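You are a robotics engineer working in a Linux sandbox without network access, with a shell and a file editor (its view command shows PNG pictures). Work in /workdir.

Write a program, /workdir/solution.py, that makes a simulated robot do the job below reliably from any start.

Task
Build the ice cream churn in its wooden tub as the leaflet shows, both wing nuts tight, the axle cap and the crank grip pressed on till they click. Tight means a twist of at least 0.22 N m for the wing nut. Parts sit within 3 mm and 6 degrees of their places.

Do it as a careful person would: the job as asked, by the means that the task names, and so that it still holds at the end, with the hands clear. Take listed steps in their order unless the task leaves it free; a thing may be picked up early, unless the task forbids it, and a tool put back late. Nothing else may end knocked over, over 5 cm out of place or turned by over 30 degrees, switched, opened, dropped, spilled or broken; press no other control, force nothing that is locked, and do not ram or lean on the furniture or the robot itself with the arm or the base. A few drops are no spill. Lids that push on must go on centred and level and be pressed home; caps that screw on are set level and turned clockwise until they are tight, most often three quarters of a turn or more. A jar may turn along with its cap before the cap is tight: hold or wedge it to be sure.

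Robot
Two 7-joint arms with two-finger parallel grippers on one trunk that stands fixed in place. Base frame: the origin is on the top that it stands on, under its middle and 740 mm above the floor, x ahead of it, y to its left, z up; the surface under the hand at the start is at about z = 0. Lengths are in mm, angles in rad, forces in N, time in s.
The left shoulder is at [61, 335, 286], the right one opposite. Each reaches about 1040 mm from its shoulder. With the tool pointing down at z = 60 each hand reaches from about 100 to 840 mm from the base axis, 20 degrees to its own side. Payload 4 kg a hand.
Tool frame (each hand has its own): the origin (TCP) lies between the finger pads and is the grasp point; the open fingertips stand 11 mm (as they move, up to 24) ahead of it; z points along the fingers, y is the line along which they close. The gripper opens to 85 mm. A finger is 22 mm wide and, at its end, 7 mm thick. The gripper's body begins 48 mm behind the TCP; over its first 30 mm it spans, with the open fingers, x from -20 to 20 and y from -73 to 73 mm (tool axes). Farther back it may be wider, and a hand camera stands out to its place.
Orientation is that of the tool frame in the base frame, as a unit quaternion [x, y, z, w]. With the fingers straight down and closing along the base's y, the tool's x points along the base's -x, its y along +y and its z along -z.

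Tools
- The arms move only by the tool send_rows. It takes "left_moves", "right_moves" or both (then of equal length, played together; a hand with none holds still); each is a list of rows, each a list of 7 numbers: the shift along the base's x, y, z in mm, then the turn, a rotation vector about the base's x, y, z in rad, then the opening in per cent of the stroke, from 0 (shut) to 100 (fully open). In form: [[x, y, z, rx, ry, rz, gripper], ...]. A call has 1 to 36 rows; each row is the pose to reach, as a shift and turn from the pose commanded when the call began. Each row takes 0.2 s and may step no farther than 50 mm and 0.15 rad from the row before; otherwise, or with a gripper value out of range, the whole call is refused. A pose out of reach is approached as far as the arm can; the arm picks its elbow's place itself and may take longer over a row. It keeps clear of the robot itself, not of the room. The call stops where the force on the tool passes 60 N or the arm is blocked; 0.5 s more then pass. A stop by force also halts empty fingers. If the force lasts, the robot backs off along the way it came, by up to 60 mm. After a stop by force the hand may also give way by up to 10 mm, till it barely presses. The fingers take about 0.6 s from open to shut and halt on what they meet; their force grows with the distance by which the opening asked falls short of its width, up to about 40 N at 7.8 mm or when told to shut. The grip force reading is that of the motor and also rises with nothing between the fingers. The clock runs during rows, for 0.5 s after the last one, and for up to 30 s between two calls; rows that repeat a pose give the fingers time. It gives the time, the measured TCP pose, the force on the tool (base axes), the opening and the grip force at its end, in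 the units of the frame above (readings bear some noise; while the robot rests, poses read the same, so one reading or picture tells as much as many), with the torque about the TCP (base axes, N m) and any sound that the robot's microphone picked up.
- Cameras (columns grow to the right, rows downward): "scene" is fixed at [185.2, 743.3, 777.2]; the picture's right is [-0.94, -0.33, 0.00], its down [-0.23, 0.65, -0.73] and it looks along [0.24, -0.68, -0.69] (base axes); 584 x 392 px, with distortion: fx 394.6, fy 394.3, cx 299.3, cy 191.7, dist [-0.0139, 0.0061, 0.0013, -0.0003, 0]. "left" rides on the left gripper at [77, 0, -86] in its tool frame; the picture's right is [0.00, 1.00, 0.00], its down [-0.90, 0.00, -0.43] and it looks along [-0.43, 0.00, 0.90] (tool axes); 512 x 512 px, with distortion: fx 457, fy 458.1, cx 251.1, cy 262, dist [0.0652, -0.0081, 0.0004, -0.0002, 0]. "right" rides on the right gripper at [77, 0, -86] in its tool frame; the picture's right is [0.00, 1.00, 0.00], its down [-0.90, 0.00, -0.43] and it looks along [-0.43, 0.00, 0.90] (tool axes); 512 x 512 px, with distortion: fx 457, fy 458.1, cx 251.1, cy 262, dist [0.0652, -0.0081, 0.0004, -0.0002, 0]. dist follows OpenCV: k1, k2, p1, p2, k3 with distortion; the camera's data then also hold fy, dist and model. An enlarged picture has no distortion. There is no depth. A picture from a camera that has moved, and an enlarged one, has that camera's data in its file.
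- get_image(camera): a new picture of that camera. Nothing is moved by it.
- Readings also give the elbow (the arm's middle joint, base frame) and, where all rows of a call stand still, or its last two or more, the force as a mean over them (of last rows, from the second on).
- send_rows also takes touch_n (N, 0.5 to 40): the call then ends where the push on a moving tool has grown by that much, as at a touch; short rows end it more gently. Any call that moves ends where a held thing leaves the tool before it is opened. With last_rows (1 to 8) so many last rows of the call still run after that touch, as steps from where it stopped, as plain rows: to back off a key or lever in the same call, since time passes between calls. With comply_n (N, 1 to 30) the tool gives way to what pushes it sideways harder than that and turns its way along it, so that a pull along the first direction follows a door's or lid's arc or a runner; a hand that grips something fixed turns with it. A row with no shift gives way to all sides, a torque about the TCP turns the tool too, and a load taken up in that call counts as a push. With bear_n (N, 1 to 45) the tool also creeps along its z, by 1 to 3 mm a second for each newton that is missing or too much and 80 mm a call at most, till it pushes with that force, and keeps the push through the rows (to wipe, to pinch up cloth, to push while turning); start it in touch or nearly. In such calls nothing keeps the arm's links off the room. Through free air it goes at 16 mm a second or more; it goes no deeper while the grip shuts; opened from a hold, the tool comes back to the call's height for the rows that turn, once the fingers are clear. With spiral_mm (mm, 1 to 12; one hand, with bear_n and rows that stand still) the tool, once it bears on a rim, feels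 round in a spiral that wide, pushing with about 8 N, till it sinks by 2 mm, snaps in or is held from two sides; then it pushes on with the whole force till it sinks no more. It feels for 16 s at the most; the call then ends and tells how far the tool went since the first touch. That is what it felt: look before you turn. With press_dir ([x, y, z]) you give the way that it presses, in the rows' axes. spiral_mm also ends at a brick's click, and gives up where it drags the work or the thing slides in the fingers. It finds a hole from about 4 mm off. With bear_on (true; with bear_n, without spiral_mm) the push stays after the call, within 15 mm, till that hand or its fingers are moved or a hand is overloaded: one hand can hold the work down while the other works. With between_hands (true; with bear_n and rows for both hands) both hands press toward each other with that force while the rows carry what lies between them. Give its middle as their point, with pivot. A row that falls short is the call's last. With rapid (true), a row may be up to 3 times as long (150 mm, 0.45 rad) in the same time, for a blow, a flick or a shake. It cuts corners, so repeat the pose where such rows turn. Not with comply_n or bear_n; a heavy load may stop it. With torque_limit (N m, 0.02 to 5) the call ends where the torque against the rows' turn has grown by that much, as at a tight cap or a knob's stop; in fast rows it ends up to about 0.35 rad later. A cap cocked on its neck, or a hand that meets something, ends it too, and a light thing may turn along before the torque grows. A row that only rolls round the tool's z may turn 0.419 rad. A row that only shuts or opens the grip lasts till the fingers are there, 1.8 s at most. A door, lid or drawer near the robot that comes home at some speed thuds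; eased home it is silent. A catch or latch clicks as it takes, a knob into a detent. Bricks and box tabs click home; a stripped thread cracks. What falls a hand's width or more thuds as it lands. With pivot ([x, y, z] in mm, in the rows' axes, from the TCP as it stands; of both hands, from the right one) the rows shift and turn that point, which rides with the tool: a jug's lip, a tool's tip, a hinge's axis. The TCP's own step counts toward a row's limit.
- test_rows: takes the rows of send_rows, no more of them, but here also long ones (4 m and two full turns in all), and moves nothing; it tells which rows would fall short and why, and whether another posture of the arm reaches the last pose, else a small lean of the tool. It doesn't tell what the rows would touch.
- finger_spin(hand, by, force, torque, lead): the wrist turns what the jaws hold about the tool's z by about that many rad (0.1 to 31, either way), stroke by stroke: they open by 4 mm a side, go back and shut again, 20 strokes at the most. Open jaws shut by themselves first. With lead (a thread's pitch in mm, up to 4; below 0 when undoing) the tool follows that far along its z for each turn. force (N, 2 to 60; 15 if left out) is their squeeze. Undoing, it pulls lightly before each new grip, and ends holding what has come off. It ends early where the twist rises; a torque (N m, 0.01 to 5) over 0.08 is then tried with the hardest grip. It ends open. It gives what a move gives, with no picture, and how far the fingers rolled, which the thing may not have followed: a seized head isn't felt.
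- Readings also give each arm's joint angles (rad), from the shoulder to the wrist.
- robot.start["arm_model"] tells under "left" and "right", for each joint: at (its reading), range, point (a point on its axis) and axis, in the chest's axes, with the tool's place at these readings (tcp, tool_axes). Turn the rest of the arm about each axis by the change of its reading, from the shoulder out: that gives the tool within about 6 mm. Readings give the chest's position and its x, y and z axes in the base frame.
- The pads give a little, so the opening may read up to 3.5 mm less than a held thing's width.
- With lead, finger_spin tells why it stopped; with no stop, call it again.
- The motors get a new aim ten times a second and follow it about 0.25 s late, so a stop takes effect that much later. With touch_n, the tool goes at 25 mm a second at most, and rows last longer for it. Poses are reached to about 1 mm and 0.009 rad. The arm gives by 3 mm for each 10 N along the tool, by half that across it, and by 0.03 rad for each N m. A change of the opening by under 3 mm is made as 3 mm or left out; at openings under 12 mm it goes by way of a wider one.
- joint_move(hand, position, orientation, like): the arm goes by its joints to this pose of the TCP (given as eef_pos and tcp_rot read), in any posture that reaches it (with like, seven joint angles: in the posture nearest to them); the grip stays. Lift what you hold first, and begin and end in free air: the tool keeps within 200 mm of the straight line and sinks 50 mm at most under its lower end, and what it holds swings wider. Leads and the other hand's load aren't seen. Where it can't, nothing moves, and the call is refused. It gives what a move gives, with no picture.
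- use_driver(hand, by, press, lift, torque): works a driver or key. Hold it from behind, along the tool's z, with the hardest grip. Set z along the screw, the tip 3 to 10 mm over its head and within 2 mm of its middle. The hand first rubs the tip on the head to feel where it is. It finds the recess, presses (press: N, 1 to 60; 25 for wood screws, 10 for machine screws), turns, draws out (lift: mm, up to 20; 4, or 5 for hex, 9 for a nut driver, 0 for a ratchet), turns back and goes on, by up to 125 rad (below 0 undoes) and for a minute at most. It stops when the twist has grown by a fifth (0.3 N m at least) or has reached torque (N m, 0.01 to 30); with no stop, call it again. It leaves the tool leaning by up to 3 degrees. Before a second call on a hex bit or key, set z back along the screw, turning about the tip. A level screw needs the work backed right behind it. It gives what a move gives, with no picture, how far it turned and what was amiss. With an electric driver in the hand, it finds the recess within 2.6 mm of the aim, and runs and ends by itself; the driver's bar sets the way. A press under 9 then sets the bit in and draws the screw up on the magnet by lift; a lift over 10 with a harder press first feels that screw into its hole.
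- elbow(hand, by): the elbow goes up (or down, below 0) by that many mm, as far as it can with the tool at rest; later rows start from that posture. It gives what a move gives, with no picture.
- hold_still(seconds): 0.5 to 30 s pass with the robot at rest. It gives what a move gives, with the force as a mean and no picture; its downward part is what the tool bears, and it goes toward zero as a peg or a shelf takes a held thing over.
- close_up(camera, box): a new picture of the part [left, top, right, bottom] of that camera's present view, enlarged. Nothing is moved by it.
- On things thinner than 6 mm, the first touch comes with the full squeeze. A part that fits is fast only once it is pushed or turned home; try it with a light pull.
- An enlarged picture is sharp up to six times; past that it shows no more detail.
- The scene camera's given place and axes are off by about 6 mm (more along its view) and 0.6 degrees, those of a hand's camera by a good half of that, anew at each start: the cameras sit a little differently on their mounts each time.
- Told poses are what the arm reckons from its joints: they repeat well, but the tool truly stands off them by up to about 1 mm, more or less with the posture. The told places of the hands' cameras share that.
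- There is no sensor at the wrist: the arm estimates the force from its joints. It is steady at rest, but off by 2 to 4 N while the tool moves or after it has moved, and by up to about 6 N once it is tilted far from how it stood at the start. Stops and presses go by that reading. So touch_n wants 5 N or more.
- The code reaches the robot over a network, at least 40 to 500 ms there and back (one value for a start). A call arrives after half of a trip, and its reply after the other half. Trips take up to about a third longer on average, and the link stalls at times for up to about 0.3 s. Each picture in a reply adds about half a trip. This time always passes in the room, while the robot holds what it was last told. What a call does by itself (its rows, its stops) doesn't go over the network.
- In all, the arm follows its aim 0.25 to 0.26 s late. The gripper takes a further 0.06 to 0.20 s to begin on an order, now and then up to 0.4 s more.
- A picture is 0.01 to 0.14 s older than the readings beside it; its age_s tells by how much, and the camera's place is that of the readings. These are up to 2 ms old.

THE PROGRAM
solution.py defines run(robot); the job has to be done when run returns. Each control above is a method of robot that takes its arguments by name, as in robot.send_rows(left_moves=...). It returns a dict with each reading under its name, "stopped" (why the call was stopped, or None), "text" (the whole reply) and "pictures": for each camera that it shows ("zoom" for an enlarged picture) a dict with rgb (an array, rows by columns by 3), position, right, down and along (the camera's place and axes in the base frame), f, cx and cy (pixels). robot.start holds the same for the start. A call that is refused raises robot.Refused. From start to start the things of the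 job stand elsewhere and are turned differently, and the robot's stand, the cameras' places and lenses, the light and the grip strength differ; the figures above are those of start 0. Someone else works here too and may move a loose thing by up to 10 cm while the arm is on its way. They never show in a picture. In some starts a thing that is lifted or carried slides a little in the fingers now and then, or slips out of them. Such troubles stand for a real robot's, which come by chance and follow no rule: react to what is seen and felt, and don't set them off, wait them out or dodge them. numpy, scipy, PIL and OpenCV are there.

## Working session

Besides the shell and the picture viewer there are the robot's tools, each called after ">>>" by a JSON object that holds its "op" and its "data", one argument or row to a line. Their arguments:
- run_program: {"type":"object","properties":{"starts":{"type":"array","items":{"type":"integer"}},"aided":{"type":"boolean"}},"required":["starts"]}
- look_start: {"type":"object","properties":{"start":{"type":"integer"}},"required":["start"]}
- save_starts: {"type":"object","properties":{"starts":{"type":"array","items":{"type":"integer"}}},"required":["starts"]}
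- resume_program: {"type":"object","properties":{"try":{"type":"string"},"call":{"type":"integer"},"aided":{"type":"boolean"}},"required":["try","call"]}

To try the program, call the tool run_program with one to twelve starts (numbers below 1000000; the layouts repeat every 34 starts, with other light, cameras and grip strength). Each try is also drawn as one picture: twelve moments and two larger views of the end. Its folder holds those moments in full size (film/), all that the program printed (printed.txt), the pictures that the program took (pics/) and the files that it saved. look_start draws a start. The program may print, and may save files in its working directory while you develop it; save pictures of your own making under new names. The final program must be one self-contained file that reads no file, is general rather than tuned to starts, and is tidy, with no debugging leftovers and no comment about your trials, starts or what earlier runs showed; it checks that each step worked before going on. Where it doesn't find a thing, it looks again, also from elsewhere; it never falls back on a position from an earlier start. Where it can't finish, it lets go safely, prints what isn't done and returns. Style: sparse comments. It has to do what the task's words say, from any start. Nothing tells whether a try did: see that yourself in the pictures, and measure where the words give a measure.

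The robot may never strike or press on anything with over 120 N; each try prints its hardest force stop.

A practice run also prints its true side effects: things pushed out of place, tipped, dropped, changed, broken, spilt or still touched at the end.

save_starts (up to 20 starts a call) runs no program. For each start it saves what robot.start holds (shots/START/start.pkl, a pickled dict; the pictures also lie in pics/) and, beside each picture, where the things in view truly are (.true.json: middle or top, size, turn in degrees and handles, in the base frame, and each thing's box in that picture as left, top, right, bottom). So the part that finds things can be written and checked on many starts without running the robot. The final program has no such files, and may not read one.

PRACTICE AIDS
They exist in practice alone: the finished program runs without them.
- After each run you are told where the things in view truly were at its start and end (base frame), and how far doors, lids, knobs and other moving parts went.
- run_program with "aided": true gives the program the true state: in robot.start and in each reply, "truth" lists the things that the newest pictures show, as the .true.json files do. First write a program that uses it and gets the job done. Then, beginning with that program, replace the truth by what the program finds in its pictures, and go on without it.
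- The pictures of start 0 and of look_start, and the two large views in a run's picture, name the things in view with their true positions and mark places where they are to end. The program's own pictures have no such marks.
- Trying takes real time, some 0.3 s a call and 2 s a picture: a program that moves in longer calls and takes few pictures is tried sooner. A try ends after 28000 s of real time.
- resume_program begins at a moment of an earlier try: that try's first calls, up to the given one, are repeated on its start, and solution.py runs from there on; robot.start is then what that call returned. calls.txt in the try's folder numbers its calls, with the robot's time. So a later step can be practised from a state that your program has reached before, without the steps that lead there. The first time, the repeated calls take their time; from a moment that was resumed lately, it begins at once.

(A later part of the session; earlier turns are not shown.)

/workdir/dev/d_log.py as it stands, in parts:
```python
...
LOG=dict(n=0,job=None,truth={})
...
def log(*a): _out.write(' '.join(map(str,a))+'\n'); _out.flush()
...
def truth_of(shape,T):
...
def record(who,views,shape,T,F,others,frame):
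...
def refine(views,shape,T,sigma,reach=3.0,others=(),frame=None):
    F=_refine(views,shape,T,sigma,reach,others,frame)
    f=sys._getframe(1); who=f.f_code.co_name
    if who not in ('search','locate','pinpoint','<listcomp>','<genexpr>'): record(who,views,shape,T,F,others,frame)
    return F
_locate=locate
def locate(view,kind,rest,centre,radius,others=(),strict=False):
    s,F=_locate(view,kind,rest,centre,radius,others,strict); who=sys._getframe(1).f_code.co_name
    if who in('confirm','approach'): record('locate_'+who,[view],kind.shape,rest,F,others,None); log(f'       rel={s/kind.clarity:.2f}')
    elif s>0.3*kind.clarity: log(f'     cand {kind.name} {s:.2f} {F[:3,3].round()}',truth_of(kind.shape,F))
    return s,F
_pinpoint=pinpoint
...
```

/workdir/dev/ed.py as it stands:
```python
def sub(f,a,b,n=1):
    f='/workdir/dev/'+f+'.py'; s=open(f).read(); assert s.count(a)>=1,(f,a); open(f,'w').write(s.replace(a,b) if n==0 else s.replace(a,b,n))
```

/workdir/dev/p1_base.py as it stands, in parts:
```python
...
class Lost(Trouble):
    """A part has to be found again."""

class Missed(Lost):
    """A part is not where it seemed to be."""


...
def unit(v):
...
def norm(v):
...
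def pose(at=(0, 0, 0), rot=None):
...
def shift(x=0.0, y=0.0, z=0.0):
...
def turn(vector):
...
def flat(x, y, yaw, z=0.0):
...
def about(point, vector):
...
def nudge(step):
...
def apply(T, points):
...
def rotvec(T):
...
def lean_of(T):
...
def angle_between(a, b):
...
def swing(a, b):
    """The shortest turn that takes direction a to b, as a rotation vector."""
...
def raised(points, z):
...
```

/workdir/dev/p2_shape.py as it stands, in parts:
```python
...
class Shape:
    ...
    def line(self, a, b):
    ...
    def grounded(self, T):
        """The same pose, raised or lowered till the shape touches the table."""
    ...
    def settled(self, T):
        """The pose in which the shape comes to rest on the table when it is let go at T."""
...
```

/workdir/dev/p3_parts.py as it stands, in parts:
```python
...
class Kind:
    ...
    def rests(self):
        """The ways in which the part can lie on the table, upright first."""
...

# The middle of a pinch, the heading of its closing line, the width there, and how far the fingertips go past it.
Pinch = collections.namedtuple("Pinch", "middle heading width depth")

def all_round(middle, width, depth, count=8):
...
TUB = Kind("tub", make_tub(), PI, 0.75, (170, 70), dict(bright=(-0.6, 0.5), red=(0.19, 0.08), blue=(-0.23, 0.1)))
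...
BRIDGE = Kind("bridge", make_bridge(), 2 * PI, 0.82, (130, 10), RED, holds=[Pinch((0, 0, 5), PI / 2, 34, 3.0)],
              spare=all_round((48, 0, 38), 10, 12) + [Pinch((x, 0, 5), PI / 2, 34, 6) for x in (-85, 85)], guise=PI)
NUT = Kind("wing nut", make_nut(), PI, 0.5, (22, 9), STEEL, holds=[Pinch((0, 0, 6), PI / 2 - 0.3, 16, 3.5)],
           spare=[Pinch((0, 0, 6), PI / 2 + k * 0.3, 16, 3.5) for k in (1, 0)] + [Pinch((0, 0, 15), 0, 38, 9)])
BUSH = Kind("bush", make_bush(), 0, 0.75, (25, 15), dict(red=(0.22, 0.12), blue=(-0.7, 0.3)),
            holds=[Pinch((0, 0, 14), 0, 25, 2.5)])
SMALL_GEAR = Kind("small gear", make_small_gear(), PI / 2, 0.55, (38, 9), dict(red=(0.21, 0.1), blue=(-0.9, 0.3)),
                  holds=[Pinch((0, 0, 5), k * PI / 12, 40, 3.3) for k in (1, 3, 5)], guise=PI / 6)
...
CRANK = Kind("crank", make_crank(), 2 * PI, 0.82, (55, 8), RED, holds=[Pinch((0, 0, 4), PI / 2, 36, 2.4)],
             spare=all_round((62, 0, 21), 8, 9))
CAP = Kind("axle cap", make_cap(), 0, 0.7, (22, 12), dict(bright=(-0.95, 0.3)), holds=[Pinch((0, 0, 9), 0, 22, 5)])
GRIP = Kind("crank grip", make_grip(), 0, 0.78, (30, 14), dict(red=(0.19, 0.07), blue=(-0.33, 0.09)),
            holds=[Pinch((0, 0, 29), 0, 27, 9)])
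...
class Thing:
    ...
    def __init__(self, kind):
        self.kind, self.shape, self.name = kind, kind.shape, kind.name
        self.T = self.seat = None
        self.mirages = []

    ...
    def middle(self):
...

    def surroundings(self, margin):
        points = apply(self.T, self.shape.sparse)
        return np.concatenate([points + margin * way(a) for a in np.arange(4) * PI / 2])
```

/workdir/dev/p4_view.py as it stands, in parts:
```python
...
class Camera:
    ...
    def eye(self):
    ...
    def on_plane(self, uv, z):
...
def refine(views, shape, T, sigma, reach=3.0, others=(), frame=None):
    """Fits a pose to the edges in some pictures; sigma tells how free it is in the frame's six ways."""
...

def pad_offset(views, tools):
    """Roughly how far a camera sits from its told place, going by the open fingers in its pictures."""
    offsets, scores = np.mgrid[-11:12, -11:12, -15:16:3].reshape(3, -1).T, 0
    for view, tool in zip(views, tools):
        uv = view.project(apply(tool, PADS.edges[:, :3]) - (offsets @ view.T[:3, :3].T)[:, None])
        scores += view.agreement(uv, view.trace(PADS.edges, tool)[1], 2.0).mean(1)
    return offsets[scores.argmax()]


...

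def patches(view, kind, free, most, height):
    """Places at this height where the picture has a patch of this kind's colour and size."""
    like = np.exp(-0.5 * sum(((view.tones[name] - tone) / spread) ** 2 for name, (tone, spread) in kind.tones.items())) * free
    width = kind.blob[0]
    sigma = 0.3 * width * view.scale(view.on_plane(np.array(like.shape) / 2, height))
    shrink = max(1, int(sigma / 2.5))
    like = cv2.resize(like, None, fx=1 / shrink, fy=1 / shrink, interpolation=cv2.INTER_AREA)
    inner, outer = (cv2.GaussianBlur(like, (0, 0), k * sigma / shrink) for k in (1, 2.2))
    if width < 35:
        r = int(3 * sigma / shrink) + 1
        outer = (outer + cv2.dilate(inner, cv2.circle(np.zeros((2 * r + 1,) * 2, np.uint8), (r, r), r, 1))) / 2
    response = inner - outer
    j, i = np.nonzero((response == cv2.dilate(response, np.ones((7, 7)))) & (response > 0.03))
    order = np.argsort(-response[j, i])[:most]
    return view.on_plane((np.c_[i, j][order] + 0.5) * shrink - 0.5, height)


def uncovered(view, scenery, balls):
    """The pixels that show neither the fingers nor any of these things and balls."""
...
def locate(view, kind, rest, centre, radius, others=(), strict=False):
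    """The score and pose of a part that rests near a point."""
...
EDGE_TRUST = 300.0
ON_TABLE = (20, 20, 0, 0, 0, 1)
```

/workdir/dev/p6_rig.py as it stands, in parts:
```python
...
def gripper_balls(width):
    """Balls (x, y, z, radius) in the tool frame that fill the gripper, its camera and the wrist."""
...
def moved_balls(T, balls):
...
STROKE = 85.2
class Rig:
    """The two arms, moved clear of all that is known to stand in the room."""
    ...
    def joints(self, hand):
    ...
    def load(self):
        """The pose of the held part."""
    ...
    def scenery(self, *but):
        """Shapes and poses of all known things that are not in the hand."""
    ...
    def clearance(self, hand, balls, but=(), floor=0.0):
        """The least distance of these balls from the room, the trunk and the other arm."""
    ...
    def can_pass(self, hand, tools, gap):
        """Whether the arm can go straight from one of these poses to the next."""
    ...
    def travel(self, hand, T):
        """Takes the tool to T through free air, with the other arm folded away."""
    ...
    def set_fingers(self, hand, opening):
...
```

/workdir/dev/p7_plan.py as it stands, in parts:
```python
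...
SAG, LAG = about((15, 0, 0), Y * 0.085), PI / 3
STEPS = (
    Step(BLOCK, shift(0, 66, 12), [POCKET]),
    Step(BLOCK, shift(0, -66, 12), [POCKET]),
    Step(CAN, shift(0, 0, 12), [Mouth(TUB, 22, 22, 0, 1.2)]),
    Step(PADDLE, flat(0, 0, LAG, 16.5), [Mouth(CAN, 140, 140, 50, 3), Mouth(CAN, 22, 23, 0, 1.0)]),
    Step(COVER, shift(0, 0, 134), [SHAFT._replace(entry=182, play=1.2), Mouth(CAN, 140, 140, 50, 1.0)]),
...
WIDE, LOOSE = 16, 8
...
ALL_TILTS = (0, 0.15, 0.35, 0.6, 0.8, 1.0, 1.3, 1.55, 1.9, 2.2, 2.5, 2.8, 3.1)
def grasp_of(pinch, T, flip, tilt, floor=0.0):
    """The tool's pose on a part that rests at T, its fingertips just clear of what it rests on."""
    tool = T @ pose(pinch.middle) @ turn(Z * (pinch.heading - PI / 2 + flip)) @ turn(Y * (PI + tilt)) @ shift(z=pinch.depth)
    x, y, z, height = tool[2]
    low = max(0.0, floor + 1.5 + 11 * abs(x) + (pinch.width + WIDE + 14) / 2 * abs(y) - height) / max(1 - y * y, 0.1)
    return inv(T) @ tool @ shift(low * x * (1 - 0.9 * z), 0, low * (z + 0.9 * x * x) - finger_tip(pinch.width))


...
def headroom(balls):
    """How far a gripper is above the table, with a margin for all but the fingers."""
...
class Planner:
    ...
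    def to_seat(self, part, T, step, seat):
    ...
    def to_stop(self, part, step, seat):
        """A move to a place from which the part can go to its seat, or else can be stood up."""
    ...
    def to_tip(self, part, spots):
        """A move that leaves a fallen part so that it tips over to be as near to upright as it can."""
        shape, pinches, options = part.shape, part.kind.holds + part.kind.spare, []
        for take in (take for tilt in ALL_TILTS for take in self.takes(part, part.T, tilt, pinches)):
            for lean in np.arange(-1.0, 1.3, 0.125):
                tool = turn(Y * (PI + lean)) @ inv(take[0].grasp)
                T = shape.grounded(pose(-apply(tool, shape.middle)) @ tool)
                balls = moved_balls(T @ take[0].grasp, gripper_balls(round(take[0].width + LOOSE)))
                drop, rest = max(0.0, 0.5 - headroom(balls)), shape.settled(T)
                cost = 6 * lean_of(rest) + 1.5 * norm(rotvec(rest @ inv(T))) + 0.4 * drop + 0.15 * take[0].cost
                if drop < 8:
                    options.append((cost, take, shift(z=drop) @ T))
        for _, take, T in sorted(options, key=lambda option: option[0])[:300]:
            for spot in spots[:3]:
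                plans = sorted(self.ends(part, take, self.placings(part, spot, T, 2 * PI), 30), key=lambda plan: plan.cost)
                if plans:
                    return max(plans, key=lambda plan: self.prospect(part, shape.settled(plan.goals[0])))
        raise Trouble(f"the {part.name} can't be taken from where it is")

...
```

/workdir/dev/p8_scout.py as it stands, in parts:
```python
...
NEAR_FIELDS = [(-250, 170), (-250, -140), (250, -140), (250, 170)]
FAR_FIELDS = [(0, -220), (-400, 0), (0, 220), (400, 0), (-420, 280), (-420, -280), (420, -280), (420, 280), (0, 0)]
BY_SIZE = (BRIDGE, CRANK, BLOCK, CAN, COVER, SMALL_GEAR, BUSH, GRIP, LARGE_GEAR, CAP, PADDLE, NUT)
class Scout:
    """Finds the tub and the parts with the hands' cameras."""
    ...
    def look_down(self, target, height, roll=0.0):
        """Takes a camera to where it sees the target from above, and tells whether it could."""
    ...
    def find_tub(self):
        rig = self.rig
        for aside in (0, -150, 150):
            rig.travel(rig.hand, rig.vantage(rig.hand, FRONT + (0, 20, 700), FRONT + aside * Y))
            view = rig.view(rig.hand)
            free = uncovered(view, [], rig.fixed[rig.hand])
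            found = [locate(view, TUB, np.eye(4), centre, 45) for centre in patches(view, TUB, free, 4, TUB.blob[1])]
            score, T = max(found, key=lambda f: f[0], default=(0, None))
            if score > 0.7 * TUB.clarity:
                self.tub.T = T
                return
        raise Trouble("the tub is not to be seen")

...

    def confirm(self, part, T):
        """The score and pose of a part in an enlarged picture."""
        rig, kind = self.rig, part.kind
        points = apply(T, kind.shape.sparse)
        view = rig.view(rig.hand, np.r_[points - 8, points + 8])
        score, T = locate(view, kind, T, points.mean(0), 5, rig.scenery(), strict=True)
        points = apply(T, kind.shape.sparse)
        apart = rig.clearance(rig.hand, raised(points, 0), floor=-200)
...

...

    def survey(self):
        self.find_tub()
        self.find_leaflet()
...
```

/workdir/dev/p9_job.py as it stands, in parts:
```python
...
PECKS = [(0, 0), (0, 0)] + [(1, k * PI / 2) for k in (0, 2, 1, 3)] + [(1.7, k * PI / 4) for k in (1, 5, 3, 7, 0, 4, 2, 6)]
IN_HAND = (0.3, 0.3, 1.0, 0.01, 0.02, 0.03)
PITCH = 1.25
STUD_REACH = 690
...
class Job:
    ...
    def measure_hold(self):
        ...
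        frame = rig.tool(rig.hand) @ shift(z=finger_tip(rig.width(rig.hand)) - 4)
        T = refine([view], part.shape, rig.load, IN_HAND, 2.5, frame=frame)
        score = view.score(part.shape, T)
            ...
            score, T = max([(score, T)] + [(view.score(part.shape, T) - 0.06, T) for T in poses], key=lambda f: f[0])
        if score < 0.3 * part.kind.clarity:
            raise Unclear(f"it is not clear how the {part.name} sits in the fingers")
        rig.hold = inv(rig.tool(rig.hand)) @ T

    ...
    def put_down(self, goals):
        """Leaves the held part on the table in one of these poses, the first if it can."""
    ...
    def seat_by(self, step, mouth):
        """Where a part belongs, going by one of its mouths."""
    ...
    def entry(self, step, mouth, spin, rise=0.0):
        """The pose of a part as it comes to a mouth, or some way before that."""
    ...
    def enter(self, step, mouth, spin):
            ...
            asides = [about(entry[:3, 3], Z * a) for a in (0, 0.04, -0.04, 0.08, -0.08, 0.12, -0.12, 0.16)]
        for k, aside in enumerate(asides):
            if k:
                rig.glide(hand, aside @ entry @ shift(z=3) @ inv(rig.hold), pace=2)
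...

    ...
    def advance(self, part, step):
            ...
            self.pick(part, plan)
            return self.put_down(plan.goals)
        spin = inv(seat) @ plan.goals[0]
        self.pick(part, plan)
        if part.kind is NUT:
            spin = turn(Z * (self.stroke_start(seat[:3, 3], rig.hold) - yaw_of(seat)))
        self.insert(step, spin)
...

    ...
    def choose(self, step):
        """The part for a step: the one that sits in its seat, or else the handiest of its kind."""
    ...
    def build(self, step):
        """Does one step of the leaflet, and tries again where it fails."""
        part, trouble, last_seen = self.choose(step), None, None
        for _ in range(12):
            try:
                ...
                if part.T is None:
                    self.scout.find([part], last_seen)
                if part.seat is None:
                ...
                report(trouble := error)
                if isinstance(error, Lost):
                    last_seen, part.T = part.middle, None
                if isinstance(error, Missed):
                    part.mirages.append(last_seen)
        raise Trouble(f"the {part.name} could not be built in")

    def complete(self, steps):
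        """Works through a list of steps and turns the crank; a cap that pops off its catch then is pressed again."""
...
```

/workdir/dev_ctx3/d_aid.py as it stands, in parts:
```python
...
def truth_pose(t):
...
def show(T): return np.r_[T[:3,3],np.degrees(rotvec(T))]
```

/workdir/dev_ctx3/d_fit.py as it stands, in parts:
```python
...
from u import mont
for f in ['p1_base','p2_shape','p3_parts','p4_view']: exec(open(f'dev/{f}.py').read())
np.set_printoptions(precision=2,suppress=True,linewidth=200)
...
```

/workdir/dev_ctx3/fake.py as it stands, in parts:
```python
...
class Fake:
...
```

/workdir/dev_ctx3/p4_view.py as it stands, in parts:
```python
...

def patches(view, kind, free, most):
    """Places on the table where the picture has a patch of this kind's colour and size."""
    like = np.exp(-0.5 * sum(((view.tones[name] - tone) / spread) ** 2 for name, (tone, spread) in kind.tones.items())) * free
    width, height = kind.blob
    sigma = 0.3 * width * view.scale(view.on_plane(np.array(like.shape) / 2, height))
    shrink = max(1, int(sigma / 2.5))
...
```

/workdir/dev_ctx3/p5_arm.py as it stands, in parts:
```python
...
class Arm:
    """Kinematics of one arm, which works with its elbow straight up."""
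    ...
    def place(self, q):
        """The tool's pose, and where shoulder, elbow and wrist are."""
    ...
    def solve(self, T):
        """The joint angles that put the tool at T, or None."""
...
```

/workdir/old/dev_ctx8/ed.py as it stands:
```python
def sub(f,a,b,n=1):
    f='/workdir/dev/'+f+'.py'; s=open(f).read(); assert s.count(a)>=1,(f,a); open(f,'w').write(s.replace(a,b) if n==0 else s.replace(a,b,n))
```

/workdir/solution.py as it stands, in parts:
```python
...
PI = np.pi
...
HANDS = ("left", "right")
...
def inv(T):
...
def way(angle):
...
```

```bash
cd /workdir; cat > /tmp/e.py <<'E'
from ed import sub
sub('p7_plan','abs(np.ptp(between) - pinch.width) < 3.5','np.ptp(between) > pinch.width - 3.5')
E
(cd dev; PYTHONPATH=. python3 /tmp/e.py); cat > dev/t5.py <<'E'
# planner test for fallen parts: t5.py LAYOUT kinds...
import sys,types,os; os.chdir('/workdir')
exec(open('dev/d_data.py').read())
from fake import Fake
M=types.SimpleNamespace(**globals())
n=int(sys.argv[1]); rng=np.random.default_rng(n)
robot=Fake(n,M); job=Job(robot); rig=job.rig
for t in robot.start['truth']:
    k,T=truth_pose(t)
    if k is GRIP: T=GRIP.shape.grounded(T)
    th=[x for x in rig.things if x.kind is k and x.T is None][0]; th.T=T
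rig.wall=job.tub.T@shift(0,500,0); job.planner.ground=Delaunay([t.middle[:2] for t in job.scout.parts if t.T is not None])
for step,part in zip(STEPS,job.scout.parts):
    seat=job.seat_by(step,step.mouths[0]); home=part.middle
    if (len(sys.argv)<3 or part.name.split()[-1] in sys.argv[2:]) and part is [p for p in job.scout.parts if p.kind is step.kind][0]:
      out=[]; t0=time.time()
      for rest in part.kind.rests[1:]:
        if part.kind is SMALL_GEAR and rest[2,2]<-.9: continue
        for _ in range(50):
            part.T=flat(*(home[:2]+rng.normal(0,40,2)),rng.uniform(0,6.3))@pose(-apply(rest,part.shape.middle)*(1,1,0))@rest
            if rig.clearance('left',raised(apply(part.T,part.shape.sparse),0),[part],-200)>15: break
        s=f'{np.degrees(lean_of(part.T)):.0f}'
        for hop in range(5):
            if job.planner.to_seat(part,part.T,step,seat): break
            try: plan=job.planner.to_stop(part,step,seat)
            except Trouble as e: s+=' FAIL'; break
            rig.hand=plan.hand; tl=lambda T: round(np.degrees(angle_between((T@plan.grasp)[:3,2],-Z)))
            part.T=part.shape.settled(plan.goals[0])
            s+=f' w{plan.width}:{tl(plan.start)}/{tl(plan.goals[0])}>{np.degrees(lean_of(plan.goals[0])):.0f}>{np.degrees(lean_of(part.T)):.0f}'
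        else: s+=' LOOP'
        out.append(s)
      print(part.name,f'{time.time()-t0:.0f}s:',' | '.join(out),flush=True)
    part.T=seat@(SAG if part.kind is CRANK else np.eye(4)); part.seat=step.seat
E
export OMP_NUM_THREADS=1; (timeout 570 python3 dev/t5.py 0 block can paddle cover bridge > /tmp/o1 2>&1 & timeout 570 python3 dev/t5.py 0 nut bush gear crank cap grip > /tmp/o2 2>&1; wait); cat /tmp/o1 /tmp/o2
```

```text
freezer block 8s: 180 w22:20/72>89>90 w22:1/72>17>0 | 90 w48:44/46>0>0 | 90 w22:44/46>0>0 | 159 w22:2/72>89>90 w22:44/46>0>0
cream can 2s: 180 FAIL | 90 w4:44/46>0>0
paddle 8s: 180 w10:54/36>90>90 w10:44/46>0>0 | 101 w10:44/57>0>0 | 101 w10:59/46>0>0 | 102 w10:45/57>0>0 | 90 w10:44/46>0>0
cover 3s: 180 w3:37/72>72>0 | 90 w28:44/46>0>0
bridge 1s: 167 w34:41/72>54>0 | 90 w10:58/46>0>0 | 90 w10:44/46>0>0 | 116 w10:42/72>3>0 | 116 w10:42/72>3>0
wing nut 7s: 180 w16:37/64>79>0 | 43 w16:23/20>0>0 | 90 w38:34/43>14>0 | 43 w16:23/20>0>0 | 90 FAIL | 130 w38:21/64>44>0 | 108 w38:35/43>32>0
bush 7s: 180 w25:37/64>79>65 w25:30/34>0>0 | 65 w25:30/34>0>0 | 90 w25:43/57>0>0
small gear 52s: 90 w40:36/43>14>0 | 90 w40:33/43>14>0 | 90 w40:16/57>17>0 | 90 w40:21/43>32>0 | 90 w40:33/43>14>0 | 90 w40:21/43>32>0
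large gear 27s: 180 w64:37/72>72>0 | 90 w64:1/64>24>0 | 90 w64:18/64>10>0 | 90 w64:16/64>10>0 | 90 w64:18/64>10>0
crank 4s: 164 w36:38/64>62>0 | 90 w8:52/46>0>0 | 90 w8:8/72>17>0 | 106 FAIL | 106 FAIL | 135 FAIL
crank grip 4s: 174 w27:13/64>96>84 w27:38/46>0>0 | 84 w27:39/46>0>0
axle cap 21s: 180 w22:20/57>103>90 w22:16/57>17>0 | 90 w22:20/57>17>0 | 129 w22:21/64>44>0
```

```bash
cd /workdir; cat > /tmp/e.py <<'E'
from ed import sub
sub('p3_parts','''# The middle of a pinch, the heading of its closing line, the width there, and how far the fingertips go past it.
Pinch = collections.namedtuple("Pinch", "middle heading width depth")''','''# The middle of a pinch, the heading of its closing line, the width there, how far the fingertips go past it,
# and the slope of the closing line.
Pinch = collections.namedtuple("Pinch", "middle heading width depth slope", defaults=[0.0])''')
sub('p3_parts','''for x in (-85, 85)], guise=PI)''','''for x in (-85, 85)]
              + [Pinch((-24, 0, 5), PI / 2, 10, 6, PI / 2)], guise=PI)''')
sub('p3_parts','''+ [Pinch((0, 0, 15), 0, 38, 9)])''','''
           + [Pinch((0, 0, 15), k * 0.3, 38 - abs(k), 9) for k in (0, 1, -1)])''')
sub('p3_parts','for k in (1, 0)] \n','for k in (1, 0)]\n')
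sub('p3_parts','spare=all_round((62, 0, 21), 8, 9))','spare=all_round((62, 0, 21), 8, 9) + [Pinch((28, 0, 4), PI / 2, 8, 5, PI / 2)])')
sub('p7_plan','''    tool = T @ pose(pinch.middle) @ turn(Z * (pinch.heading - PI / 2 + flip)) @ turn(Y * (PI + tilt)) @ shift(z=pinch.depth)
''','''    line = T @ pose(pinch.middle) @ turn(Z * (pinch.heading - PI / 2)) @ turn(X * pinch.slope)
    tool = line @ turn(Z * flip) @ turn(Y * (PI + tilt)) @ shift(z=pinch.depth)
''')
f='/workdir/dev/p7_plan.py'; s=open(f).read()
a=s.index('        shape, pinches, options = part.shape'); b=s.index('        for _, take, T in sorted')
s=s[:a]+'''        shape, pinches, options = part.shape, part.kind.holds + part.kind.spare, []
        takes = [take for tilt in ALL_TILTS for take in self.takes(part, part.T, tilt, pinches)]
        for take, lean, side in itertools.product(takes, np.arange(-1.0, 1.2, 0.125), (0, -0.4, 0.4, -0.7, 0.7)):
            T = turn(X * side) @ turn(Y * (PI + lean)) @ inv(take[0].grasp)
            T = shape.grounded(pose(-apply(T, shape.middle)) @ T)
            drop = max(0.0, 0.5 - headroom(moved_balls(T @ take[0].grasp, gripper_balls(round(take[0].width + LOOSE)))))
            if drop < 8 and (not side or take[0].width < 12):
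                farther = turn(unit(swing(Z, T[:3, 2])) * 0.25) @ T
                rest, worst = shape.settled(T), shape.settled(farther)
                cost = 3 * lean_of(rest) + 2 * lean_of(worst) + 1.5 * norm(rotvec(rest @ inv(T)))
                options.append((cost + 0.3 * drop + abs(side) + 0.15 * take[0].cost, take, shift(z=drop) @ T))
'''+s[b:]
open(f,'w').write(s)
E
(cd dev; PYTHONPATH=. python3 /tmp/e.py); export OMP_NUM_THREADS=1; (timeout 570 python3 dev/t5.py 3 nut crank bridge cover cap bush > /tmp/o1 2>&1 & timeout 570 python3 dev/t5.py 5 nut crank bridge can paddle grip block > /tmp/o2 2>&1; wait); cat /tmp/o1 /tmp/o2
```

```text
cover 6s: 180 w3:37/64>79>0 | 90 w28:50/46>0>0
bridge 7s: 167 w34:41/57>69>0 | 90 w10:48/46>0>0 | 90 w10:25/64>10>0 | 116 w10:59/50>7>0 | 116 w10:27/64>24>0
wing nut 10s: 180 w16:37/64>79>0 | 43 w16:23/20>0>0 | 90 w38:11/64>24>0 | 43 w16:23/20>0>0 | 90 w37:16/64>10>0 | 130 w38:41/64>24>0 | 108 w38:35/50>24>0
bush 6s: 180 w25:37/64>79>65 w25:30/34>0>0 | 65 w25:37/34>0>0 | 90 w25:46/46>0>0
crank 8s: 164 w36:38/64>62>0 | 90 w8:8/64>24>0 | 90 w8:52/46>0>0 | 106 w8:43/64>10>0 | 106 w8:43/64>10>0 | 135 w8:46/56>50>0
Traceback (most recent call last):
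  File "/workdir/dev/t5.py", line 14, in <module>
    seat=job.seat_by(step,step.mouths[0]); home=part.middle
                                                ^^^^^^^^^^^
  File "dev/p3_parts.py", line 205, in middle
    return apply(self.T, self.shape.middle)
  File "dev/p1_base.py", line 88, in apply
    return np.asarray(points, float) @ T[:3, :3].T + T[:3, 3]
                                       ~^^^^^^^^
TypeError: 'NoneType' object is not subscriptable
freezer block 11s: 180 w22:37/50>93>90 w22:44/46>0>0 | 90 w48:36/36>90>90 w48:44/46>0>0 | 90 w22:19/21>87>90 w22:44/46>0>0 | 159 w22:33/36>90>90 w22:44/46>0>0
cream can 6s: 180 FAIL | 90 FAIL
paddle 8s: 180 w10:54/36>90>90 w10:44/46>0>0 | 101 w10:49/57>0>0 | 101 w10:56/46>0>0 | 102 w10:45/57>0>0 | 90 w10:44/46>0>0
bridge 3s: 167 w34:67/57>69>0 | 90 w10:25/74>0>0 | 90 w10:48/46>0>0 | 116 w10:34/66>50>0 | 116 w10:8/64>44>0
wing nut 8s: 180 w16:37/64>79>0 | 43 w16:5/29>17>0 | 90 FAIL | 43 w16:23/20>0>0 | 90 w37:44/36>10>0 | 130 FAIL | 108 w38:11/64>44>0
crank 9s: 164 w36:38/64>62>0 | 90 w8:52/46>0>0 | 90 w8:8/50>39>0 | 106 w8:43/64>10>0 | 106 w8:41/45>50>0 | 135 w8:45/61>50>0
crank grip 4s: 174 w27:26/64>96>84 w27:38/46>0>0 | 84 w27:42/46>0>0
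```

```bash
cd /workdir; cat > /tmp/e.py <<'E'
from ed import sub
# hold fitting
sub('p4_view','''def pad_offset(''','''def fit_hold(view, shape, T, frame):
    """The score and pose of a held part, which may have slid or swung about the line of the pinch in this frame."""
    def merit(fitted):
        change = inv(T) @ fitted
        doubt = 0.008 * norm(apply(change, shape.middle) - shape.middle) + 0.4 * norm(rotvec(change))
        return view.score(shape, fitted, strict=True) - min(doubt, 0.09) + 0.02 * (fitted is kept)

    slips = itertools.product((0, -4, 4), range(0, 25, 4), (0, -0.12, 0.12, -0.25, 0.25, -0.45, 0.45, -0.7, 0.7))
    poses = [frame @ nudge((x, 0, z, 0, tilt, 0)) @ inv(frame) @ T for x, z, tilt in slips]
    poses.sort(key=lambda P: -view.score(shape, P, slack=1.2, strict=True))
    kept = refine([view], shape, T, IN_HAND, 2.5, frame=frame)
    best = max([kept] + [refine([view], shape, P, 3 * IN_HAND, 3.0, frame=frame) for P in [T, *poses[:5]]], key=merit)
    return view.score(shape, best), best


def pad_offset(''')
sub('p4_view','ON_TABLE = (20, 20, 0, 0, 0, 1)','ON_TABLE = (20, 20, 0, 0, 0, 1)\nIN_HAND = np.array([0.3, 0.3, 1.0, 0.01, 0.02, 0.03])')
sub('p9_job','IN_HAND = (0.3, 0.3, 1.0, 0.01, 0.02, 0.03)\n','')
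f='/workdir/dev/p9_job.py'; s=open(f).read()
a=s.index('        T = refine([view], part.shape, rig.load, IN_HAND'); b=s.index('        if score < 0.3 * part.kind.clarity:\n            raise Unclear')
s=s[:a]+'        score, T = fit_hold(view, part.shape, rig.load, frame)\n'+s[b:]
open(f,'w').write(s)
# bush twist
sub('p9_job','''        for k, aside in enumerate(asides):
''','''        if rig.held.kind is BUSH and mouth.host is BRIDGE:
            twists = (about(entry[:3, 3], Z * a) for a in (0.7, -0.7, 0))
            twist = next(T for T in twists if rig.can_pass(hand, [T @ entry @ inv(rig.hold)], -np.inf))
            asides[2:] = [aside @ twist for aside in asides[:10]]
        for k, aside in enumerate(asides):
''')
sub('p9_job','''            twists = (about(entry[:3, 3], Z * a) for a in (0.7, -0.7, 0))
            twist = next(T for T in twists if rig.can_pass(hand, [T @ entry @ inv(rig.hold)], -np.inf))
''','''            twist = about(entry[:3, 3], Z * 0.7 * np.sign(rig.joints(hand)[6] * rig.arms[hand].signs[6]))
''')
# finding
sub('p3_parts','''        self.T = self.seat = None
''','''        self.T = self.seat = self.last_seen = None
''')
sub('p4_view','''def patches(view, kind, free, most, height):
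    """Places at this height where the picture has a patch of this kind's colour and size."""''','''def patches(view, kind, free, most):
    """The pixels where the picture has a patch of this kind's colour and size."""''')
sub('p4_view','''    width = kind.blob[0]
''','''    width, height = kind.blob
''')
sub('p4_view','''    return view.on_plane((np.c_[i, j][order] + 0.5) * shrink - 0.5, height)''','''    return (np.c_[i, j][order] + 0.5) * shrink - 0.5''')
sub('p8_scout','''            found = [locate(view, TUB, np.eye(4), centre, 45) for centre in patches(view, TUB, free, 4, TUB.blob[1])]
''','''            found = [locate(view, TUB, np.eye(4), view.on_plane(uv, TUB.blob[1]), 45) for uv in patches(view, TUB, free, 4)]
''')
f='/workdir/dev/p8_scout.py'; s=open(f).read()
a=s.index('    def confirm(self'); b=s.index('    def survey(self')
s=s[:a]+'''    def confirm(self, part, poses):
        """The score and pose of a part in an enlarged picture, the best of these guesses at one place."""
        rig, kind = self.rig, part.kind
        points = np.concatenate([apply(T, kind.shape.sparse) for T in poses])
        view, others = rig.view(rig.hand, np.r_[points - 8, points + 8]), rig.scenery()
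        found = [locate(view, kind, T, apply(T, kind.shape.middle), 5 + 3 * (len(poses) > 1), others, strict=True) for T in poses]
        score, T = max(found, key=lambda f: f[0])
        points = apply(T, kind.shape.sparse)
        apart = rig.clearance(rig.hand, raised(points, 0), floor=-200)
        doubt = sum(norm(points.mean(0) - place) < 15 for place in part.mirages)
        return (score - 0.1 * doubt) * (apart > 0.5), T

    def scan(self, parts, fallen):
        """Looks for these parts in the present view; fallen ones may rest in any way."""
        rig = self.rig
        view = rig.view(rig.hand)
        for part in sorted(parts, key=lambda part: BY_SIZE.index(part.kind)):
            kind, others, places = part.kind, rig.scenery(), []
            rests = kind.rests if fallen or kind is GRIP else kind.rests[:1]
            heights = [min(kind.blob[1], 0.7 * apply(rest, kind.shape.sparse)[:, 2].max()) for rest in rests]
            radius = 4 + 0.15 * np.ptp(kind.shape.box, axis=0).max()
            for uv in patches(view, kind, uncovered(view, others, rig.fixed[rig.hand]), 8 if kind is NUT else 3):
                found = [locate(view, kind, rest, view.on_plane(uv, z), radius, others) for rest, z in zip(rests, heights)]
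                if found := [f for f in found if f[0] > 0.35 * kind.clarity]:
                    places.append((max(score for score, _ in found), [T for _, T in found]))
            places.sort(key=lambda place: -place[0])
            score, T = max((self.confirm(part, poses) for _, poses in places[:4]), key=lambda f: f[0], default=(0, None))
            if score > 0.78 * kind.clarity:
                part.T = T @ about((0, 0, 5), X * PI) if kind is SMALL_GEAR and T[2, 2] < 0 else T

    def find(self, parts):
        """Looks for parts till all are found: round the place where one was lost, then over the whole table."""
        near = parts[0].last_seen
        fields = [] if near is None else [(near * (1, 1, 0), 380, roll, True) for roll in (0, 1.5)]
        fields += [(apply(self.tub.T, (*at, 0)), 560, 0, near is not None) for at in NEAR_FIELDS]
        fields += [(apply(self.tub.T, (*at, 0)), 450, 0.8, True) for at in FAR_FIELDS + NEAR_FIELDS]
        for target, height, roll, fallen in fields:
            if self.look_down(target, height, roll):
                self.scan([part for part in parts if part.T is None], fallen)
            if all(part.T is not None for part in parts):
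                return
        raise NotFound("not found: " + ", ".join(part.name for part in parts if part.T is None))

'''+s[b:]
open(f,'w').write(s)
sub('p1_base','''class Missed(Lost):''','''class NotFound(Trouble):
    """A part shows nowhere."""


class Missed(Lost):''')
sub('p3_parts','''    def surroundings(''','''    def forget(self):
        self.last_seen, self.T = self.middle, None

    def surroundings(''')
sub('p9_job','''            return self.put_down(plan.goals)
''','''            self.put_down(plan.goals)
            if lean_of(part.T) > 0.01:
                part.forget()
            return
''')
sub('p9_job','''        part, trouble, last_seen = self.choose(step), None, None
        for _ in range(12):''','''        part, trouble, searches = self.choose(step), None, 0
        for _ in range(16):''')
sub('p9_job','self.scout.find([part], last_seen)','self.scout.find([part])')
sub('p9_job','''                if isinstance(error, Lost):
                    last_seen, part.T = part.middle, None
                if isinstance(error, Missed):
                    part.mirages.append(last_seen)
''','''                if isinstance(error, Lost):
                    part.forget()
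                if isinstance(error, Missed):
                    part.mirages.append(part.last_seen)
                if (searches := searches + isinstance(error, NotFound)) > 1:
                    break
''')
sub('d_log','''    if who not in ('search','locate','pinpoint','<listcomp>','<genexpr>'): record''','''    if who not in ('search','locate','pinpoint','fit_hold','<listcomp>','<genexpr>'): record''')
sub('d_log','''_locate=locate''','''_fit_hold=fit_hold
def fit_hold(view,shape,T,frame):
    s,F=_fit_hold(view,shape,T,frame); record('measure_hold',[view],shape,T,F,(),frame); return s,F
_confirm=Scout.confirm
def confirm(self,part,poses):
    s,F=_confirm(self,part,poses); record('confirm',[LOG['view']],part.shape,poses[0],F,self.rig.scenery(),None); log(f'       rel={s/part.kind.clarity:.2f} of {len(poses)} lean={np.degrees(lean_of(F)):.0f}'); return s,F
Scout.confirm=confirm
_view=Rig.view
def view(self,*a): LOG['view']=_view(self,*a); return LOG['view']
Rig.view=view
_locate=locate''')
sub('d_log',"if who in('confirm','approach'): record","if who=='approach': record")
sub('d_log',"""    elif s>0.3*kind.clarity: log(f'     cand {kind.name} {s:.2f} {F[:3,3].round()}',truth_of(kind.shape,F))\n""","")
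E
(cd dev; PYTHONPATH=. python3 /tmp/e.py); cat > dev/d_drop.py <<'E'

# ---- dev: lets each part fall once, to practise recovery
DROPPED=set(); RNG=np.random.default_rng(0)
_mh=Job.pick
def pick(self,part,plan):
    _mh(self,part,plan); rig=self.rig; hand=rig.hand
    if part.kind in DROPPED or part.kind not in globals().get('WHICH',BY_SIZE): return
    DROPPED.add(part.kind); rng=np.random.default_rng(int(abs(rig.load[0,3])*10))
    spots=self.planner.spots(part)[:4]+[rig.load[:2,3]]*2
    for _ in range(300):
        spot=spots[rng.integers(len(spots))]
        T=turn(Z*rng.uniform(0,6.3))@turn(Y*(PI-rng.uniform(0.5,2.2)))@turn(Z*rng.uniform(0,6.3))
        P=T@rig.hold; P=shift(*spot,rng.uniform(70,170))@part.shape.grounded(pose(-apply(P,part.shape.middle))@P)
        if rig.can_pass(hand,[P@inv(rig.hold)],12): break
    else: return
    rig.travel(hand,P@inv(rig.hold)); part.T,rig.held=rig.load,None
    rig.set_fingers(hand,STROKE); log('   DROP',part.name,show(part.T).round()); LOG['t']=LOG.get('t',0)-1
    raise Lost(f'test drop of {part.name}')
Job.pick=pick
_b2=Job.build
def build(self,step):
    """In the drop test, a part that can't be recovered ends only its own step."""
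    _b2(self,step)
E
cat > /tmp/a.py <<'E'
exec(open('/workdir/dev/d_rec.py').read())
st=pickle.load(open('shots/0/start.pkl','rb'))
for h in HANDS:
    a=Arm(h,st); T=pose((400,0,200))@turn(Y*PI); 
    for y in (0,0.3): print(h,a.signs[6],a.solve(turn(Z*0)@pose((400,0,200))@turn(Z*(PI+y))@turn(Y*PI)))
E
python3 /tmp/a.py
```

```text
left 1.0 [ 0.77  0.49  0.    1.58 -0.    1.08 -0.77]
left 1.0 [ 0.77  0.49  0.    1.58 -0.    1.08 -1.07]
right -1.0 [ 0.77  0.49 -0.    1.58  0.    1.08 -0.77]
right -1.0 [ 0.77  0.49 -0.    1.58  0.    1.08 -0.47]
```

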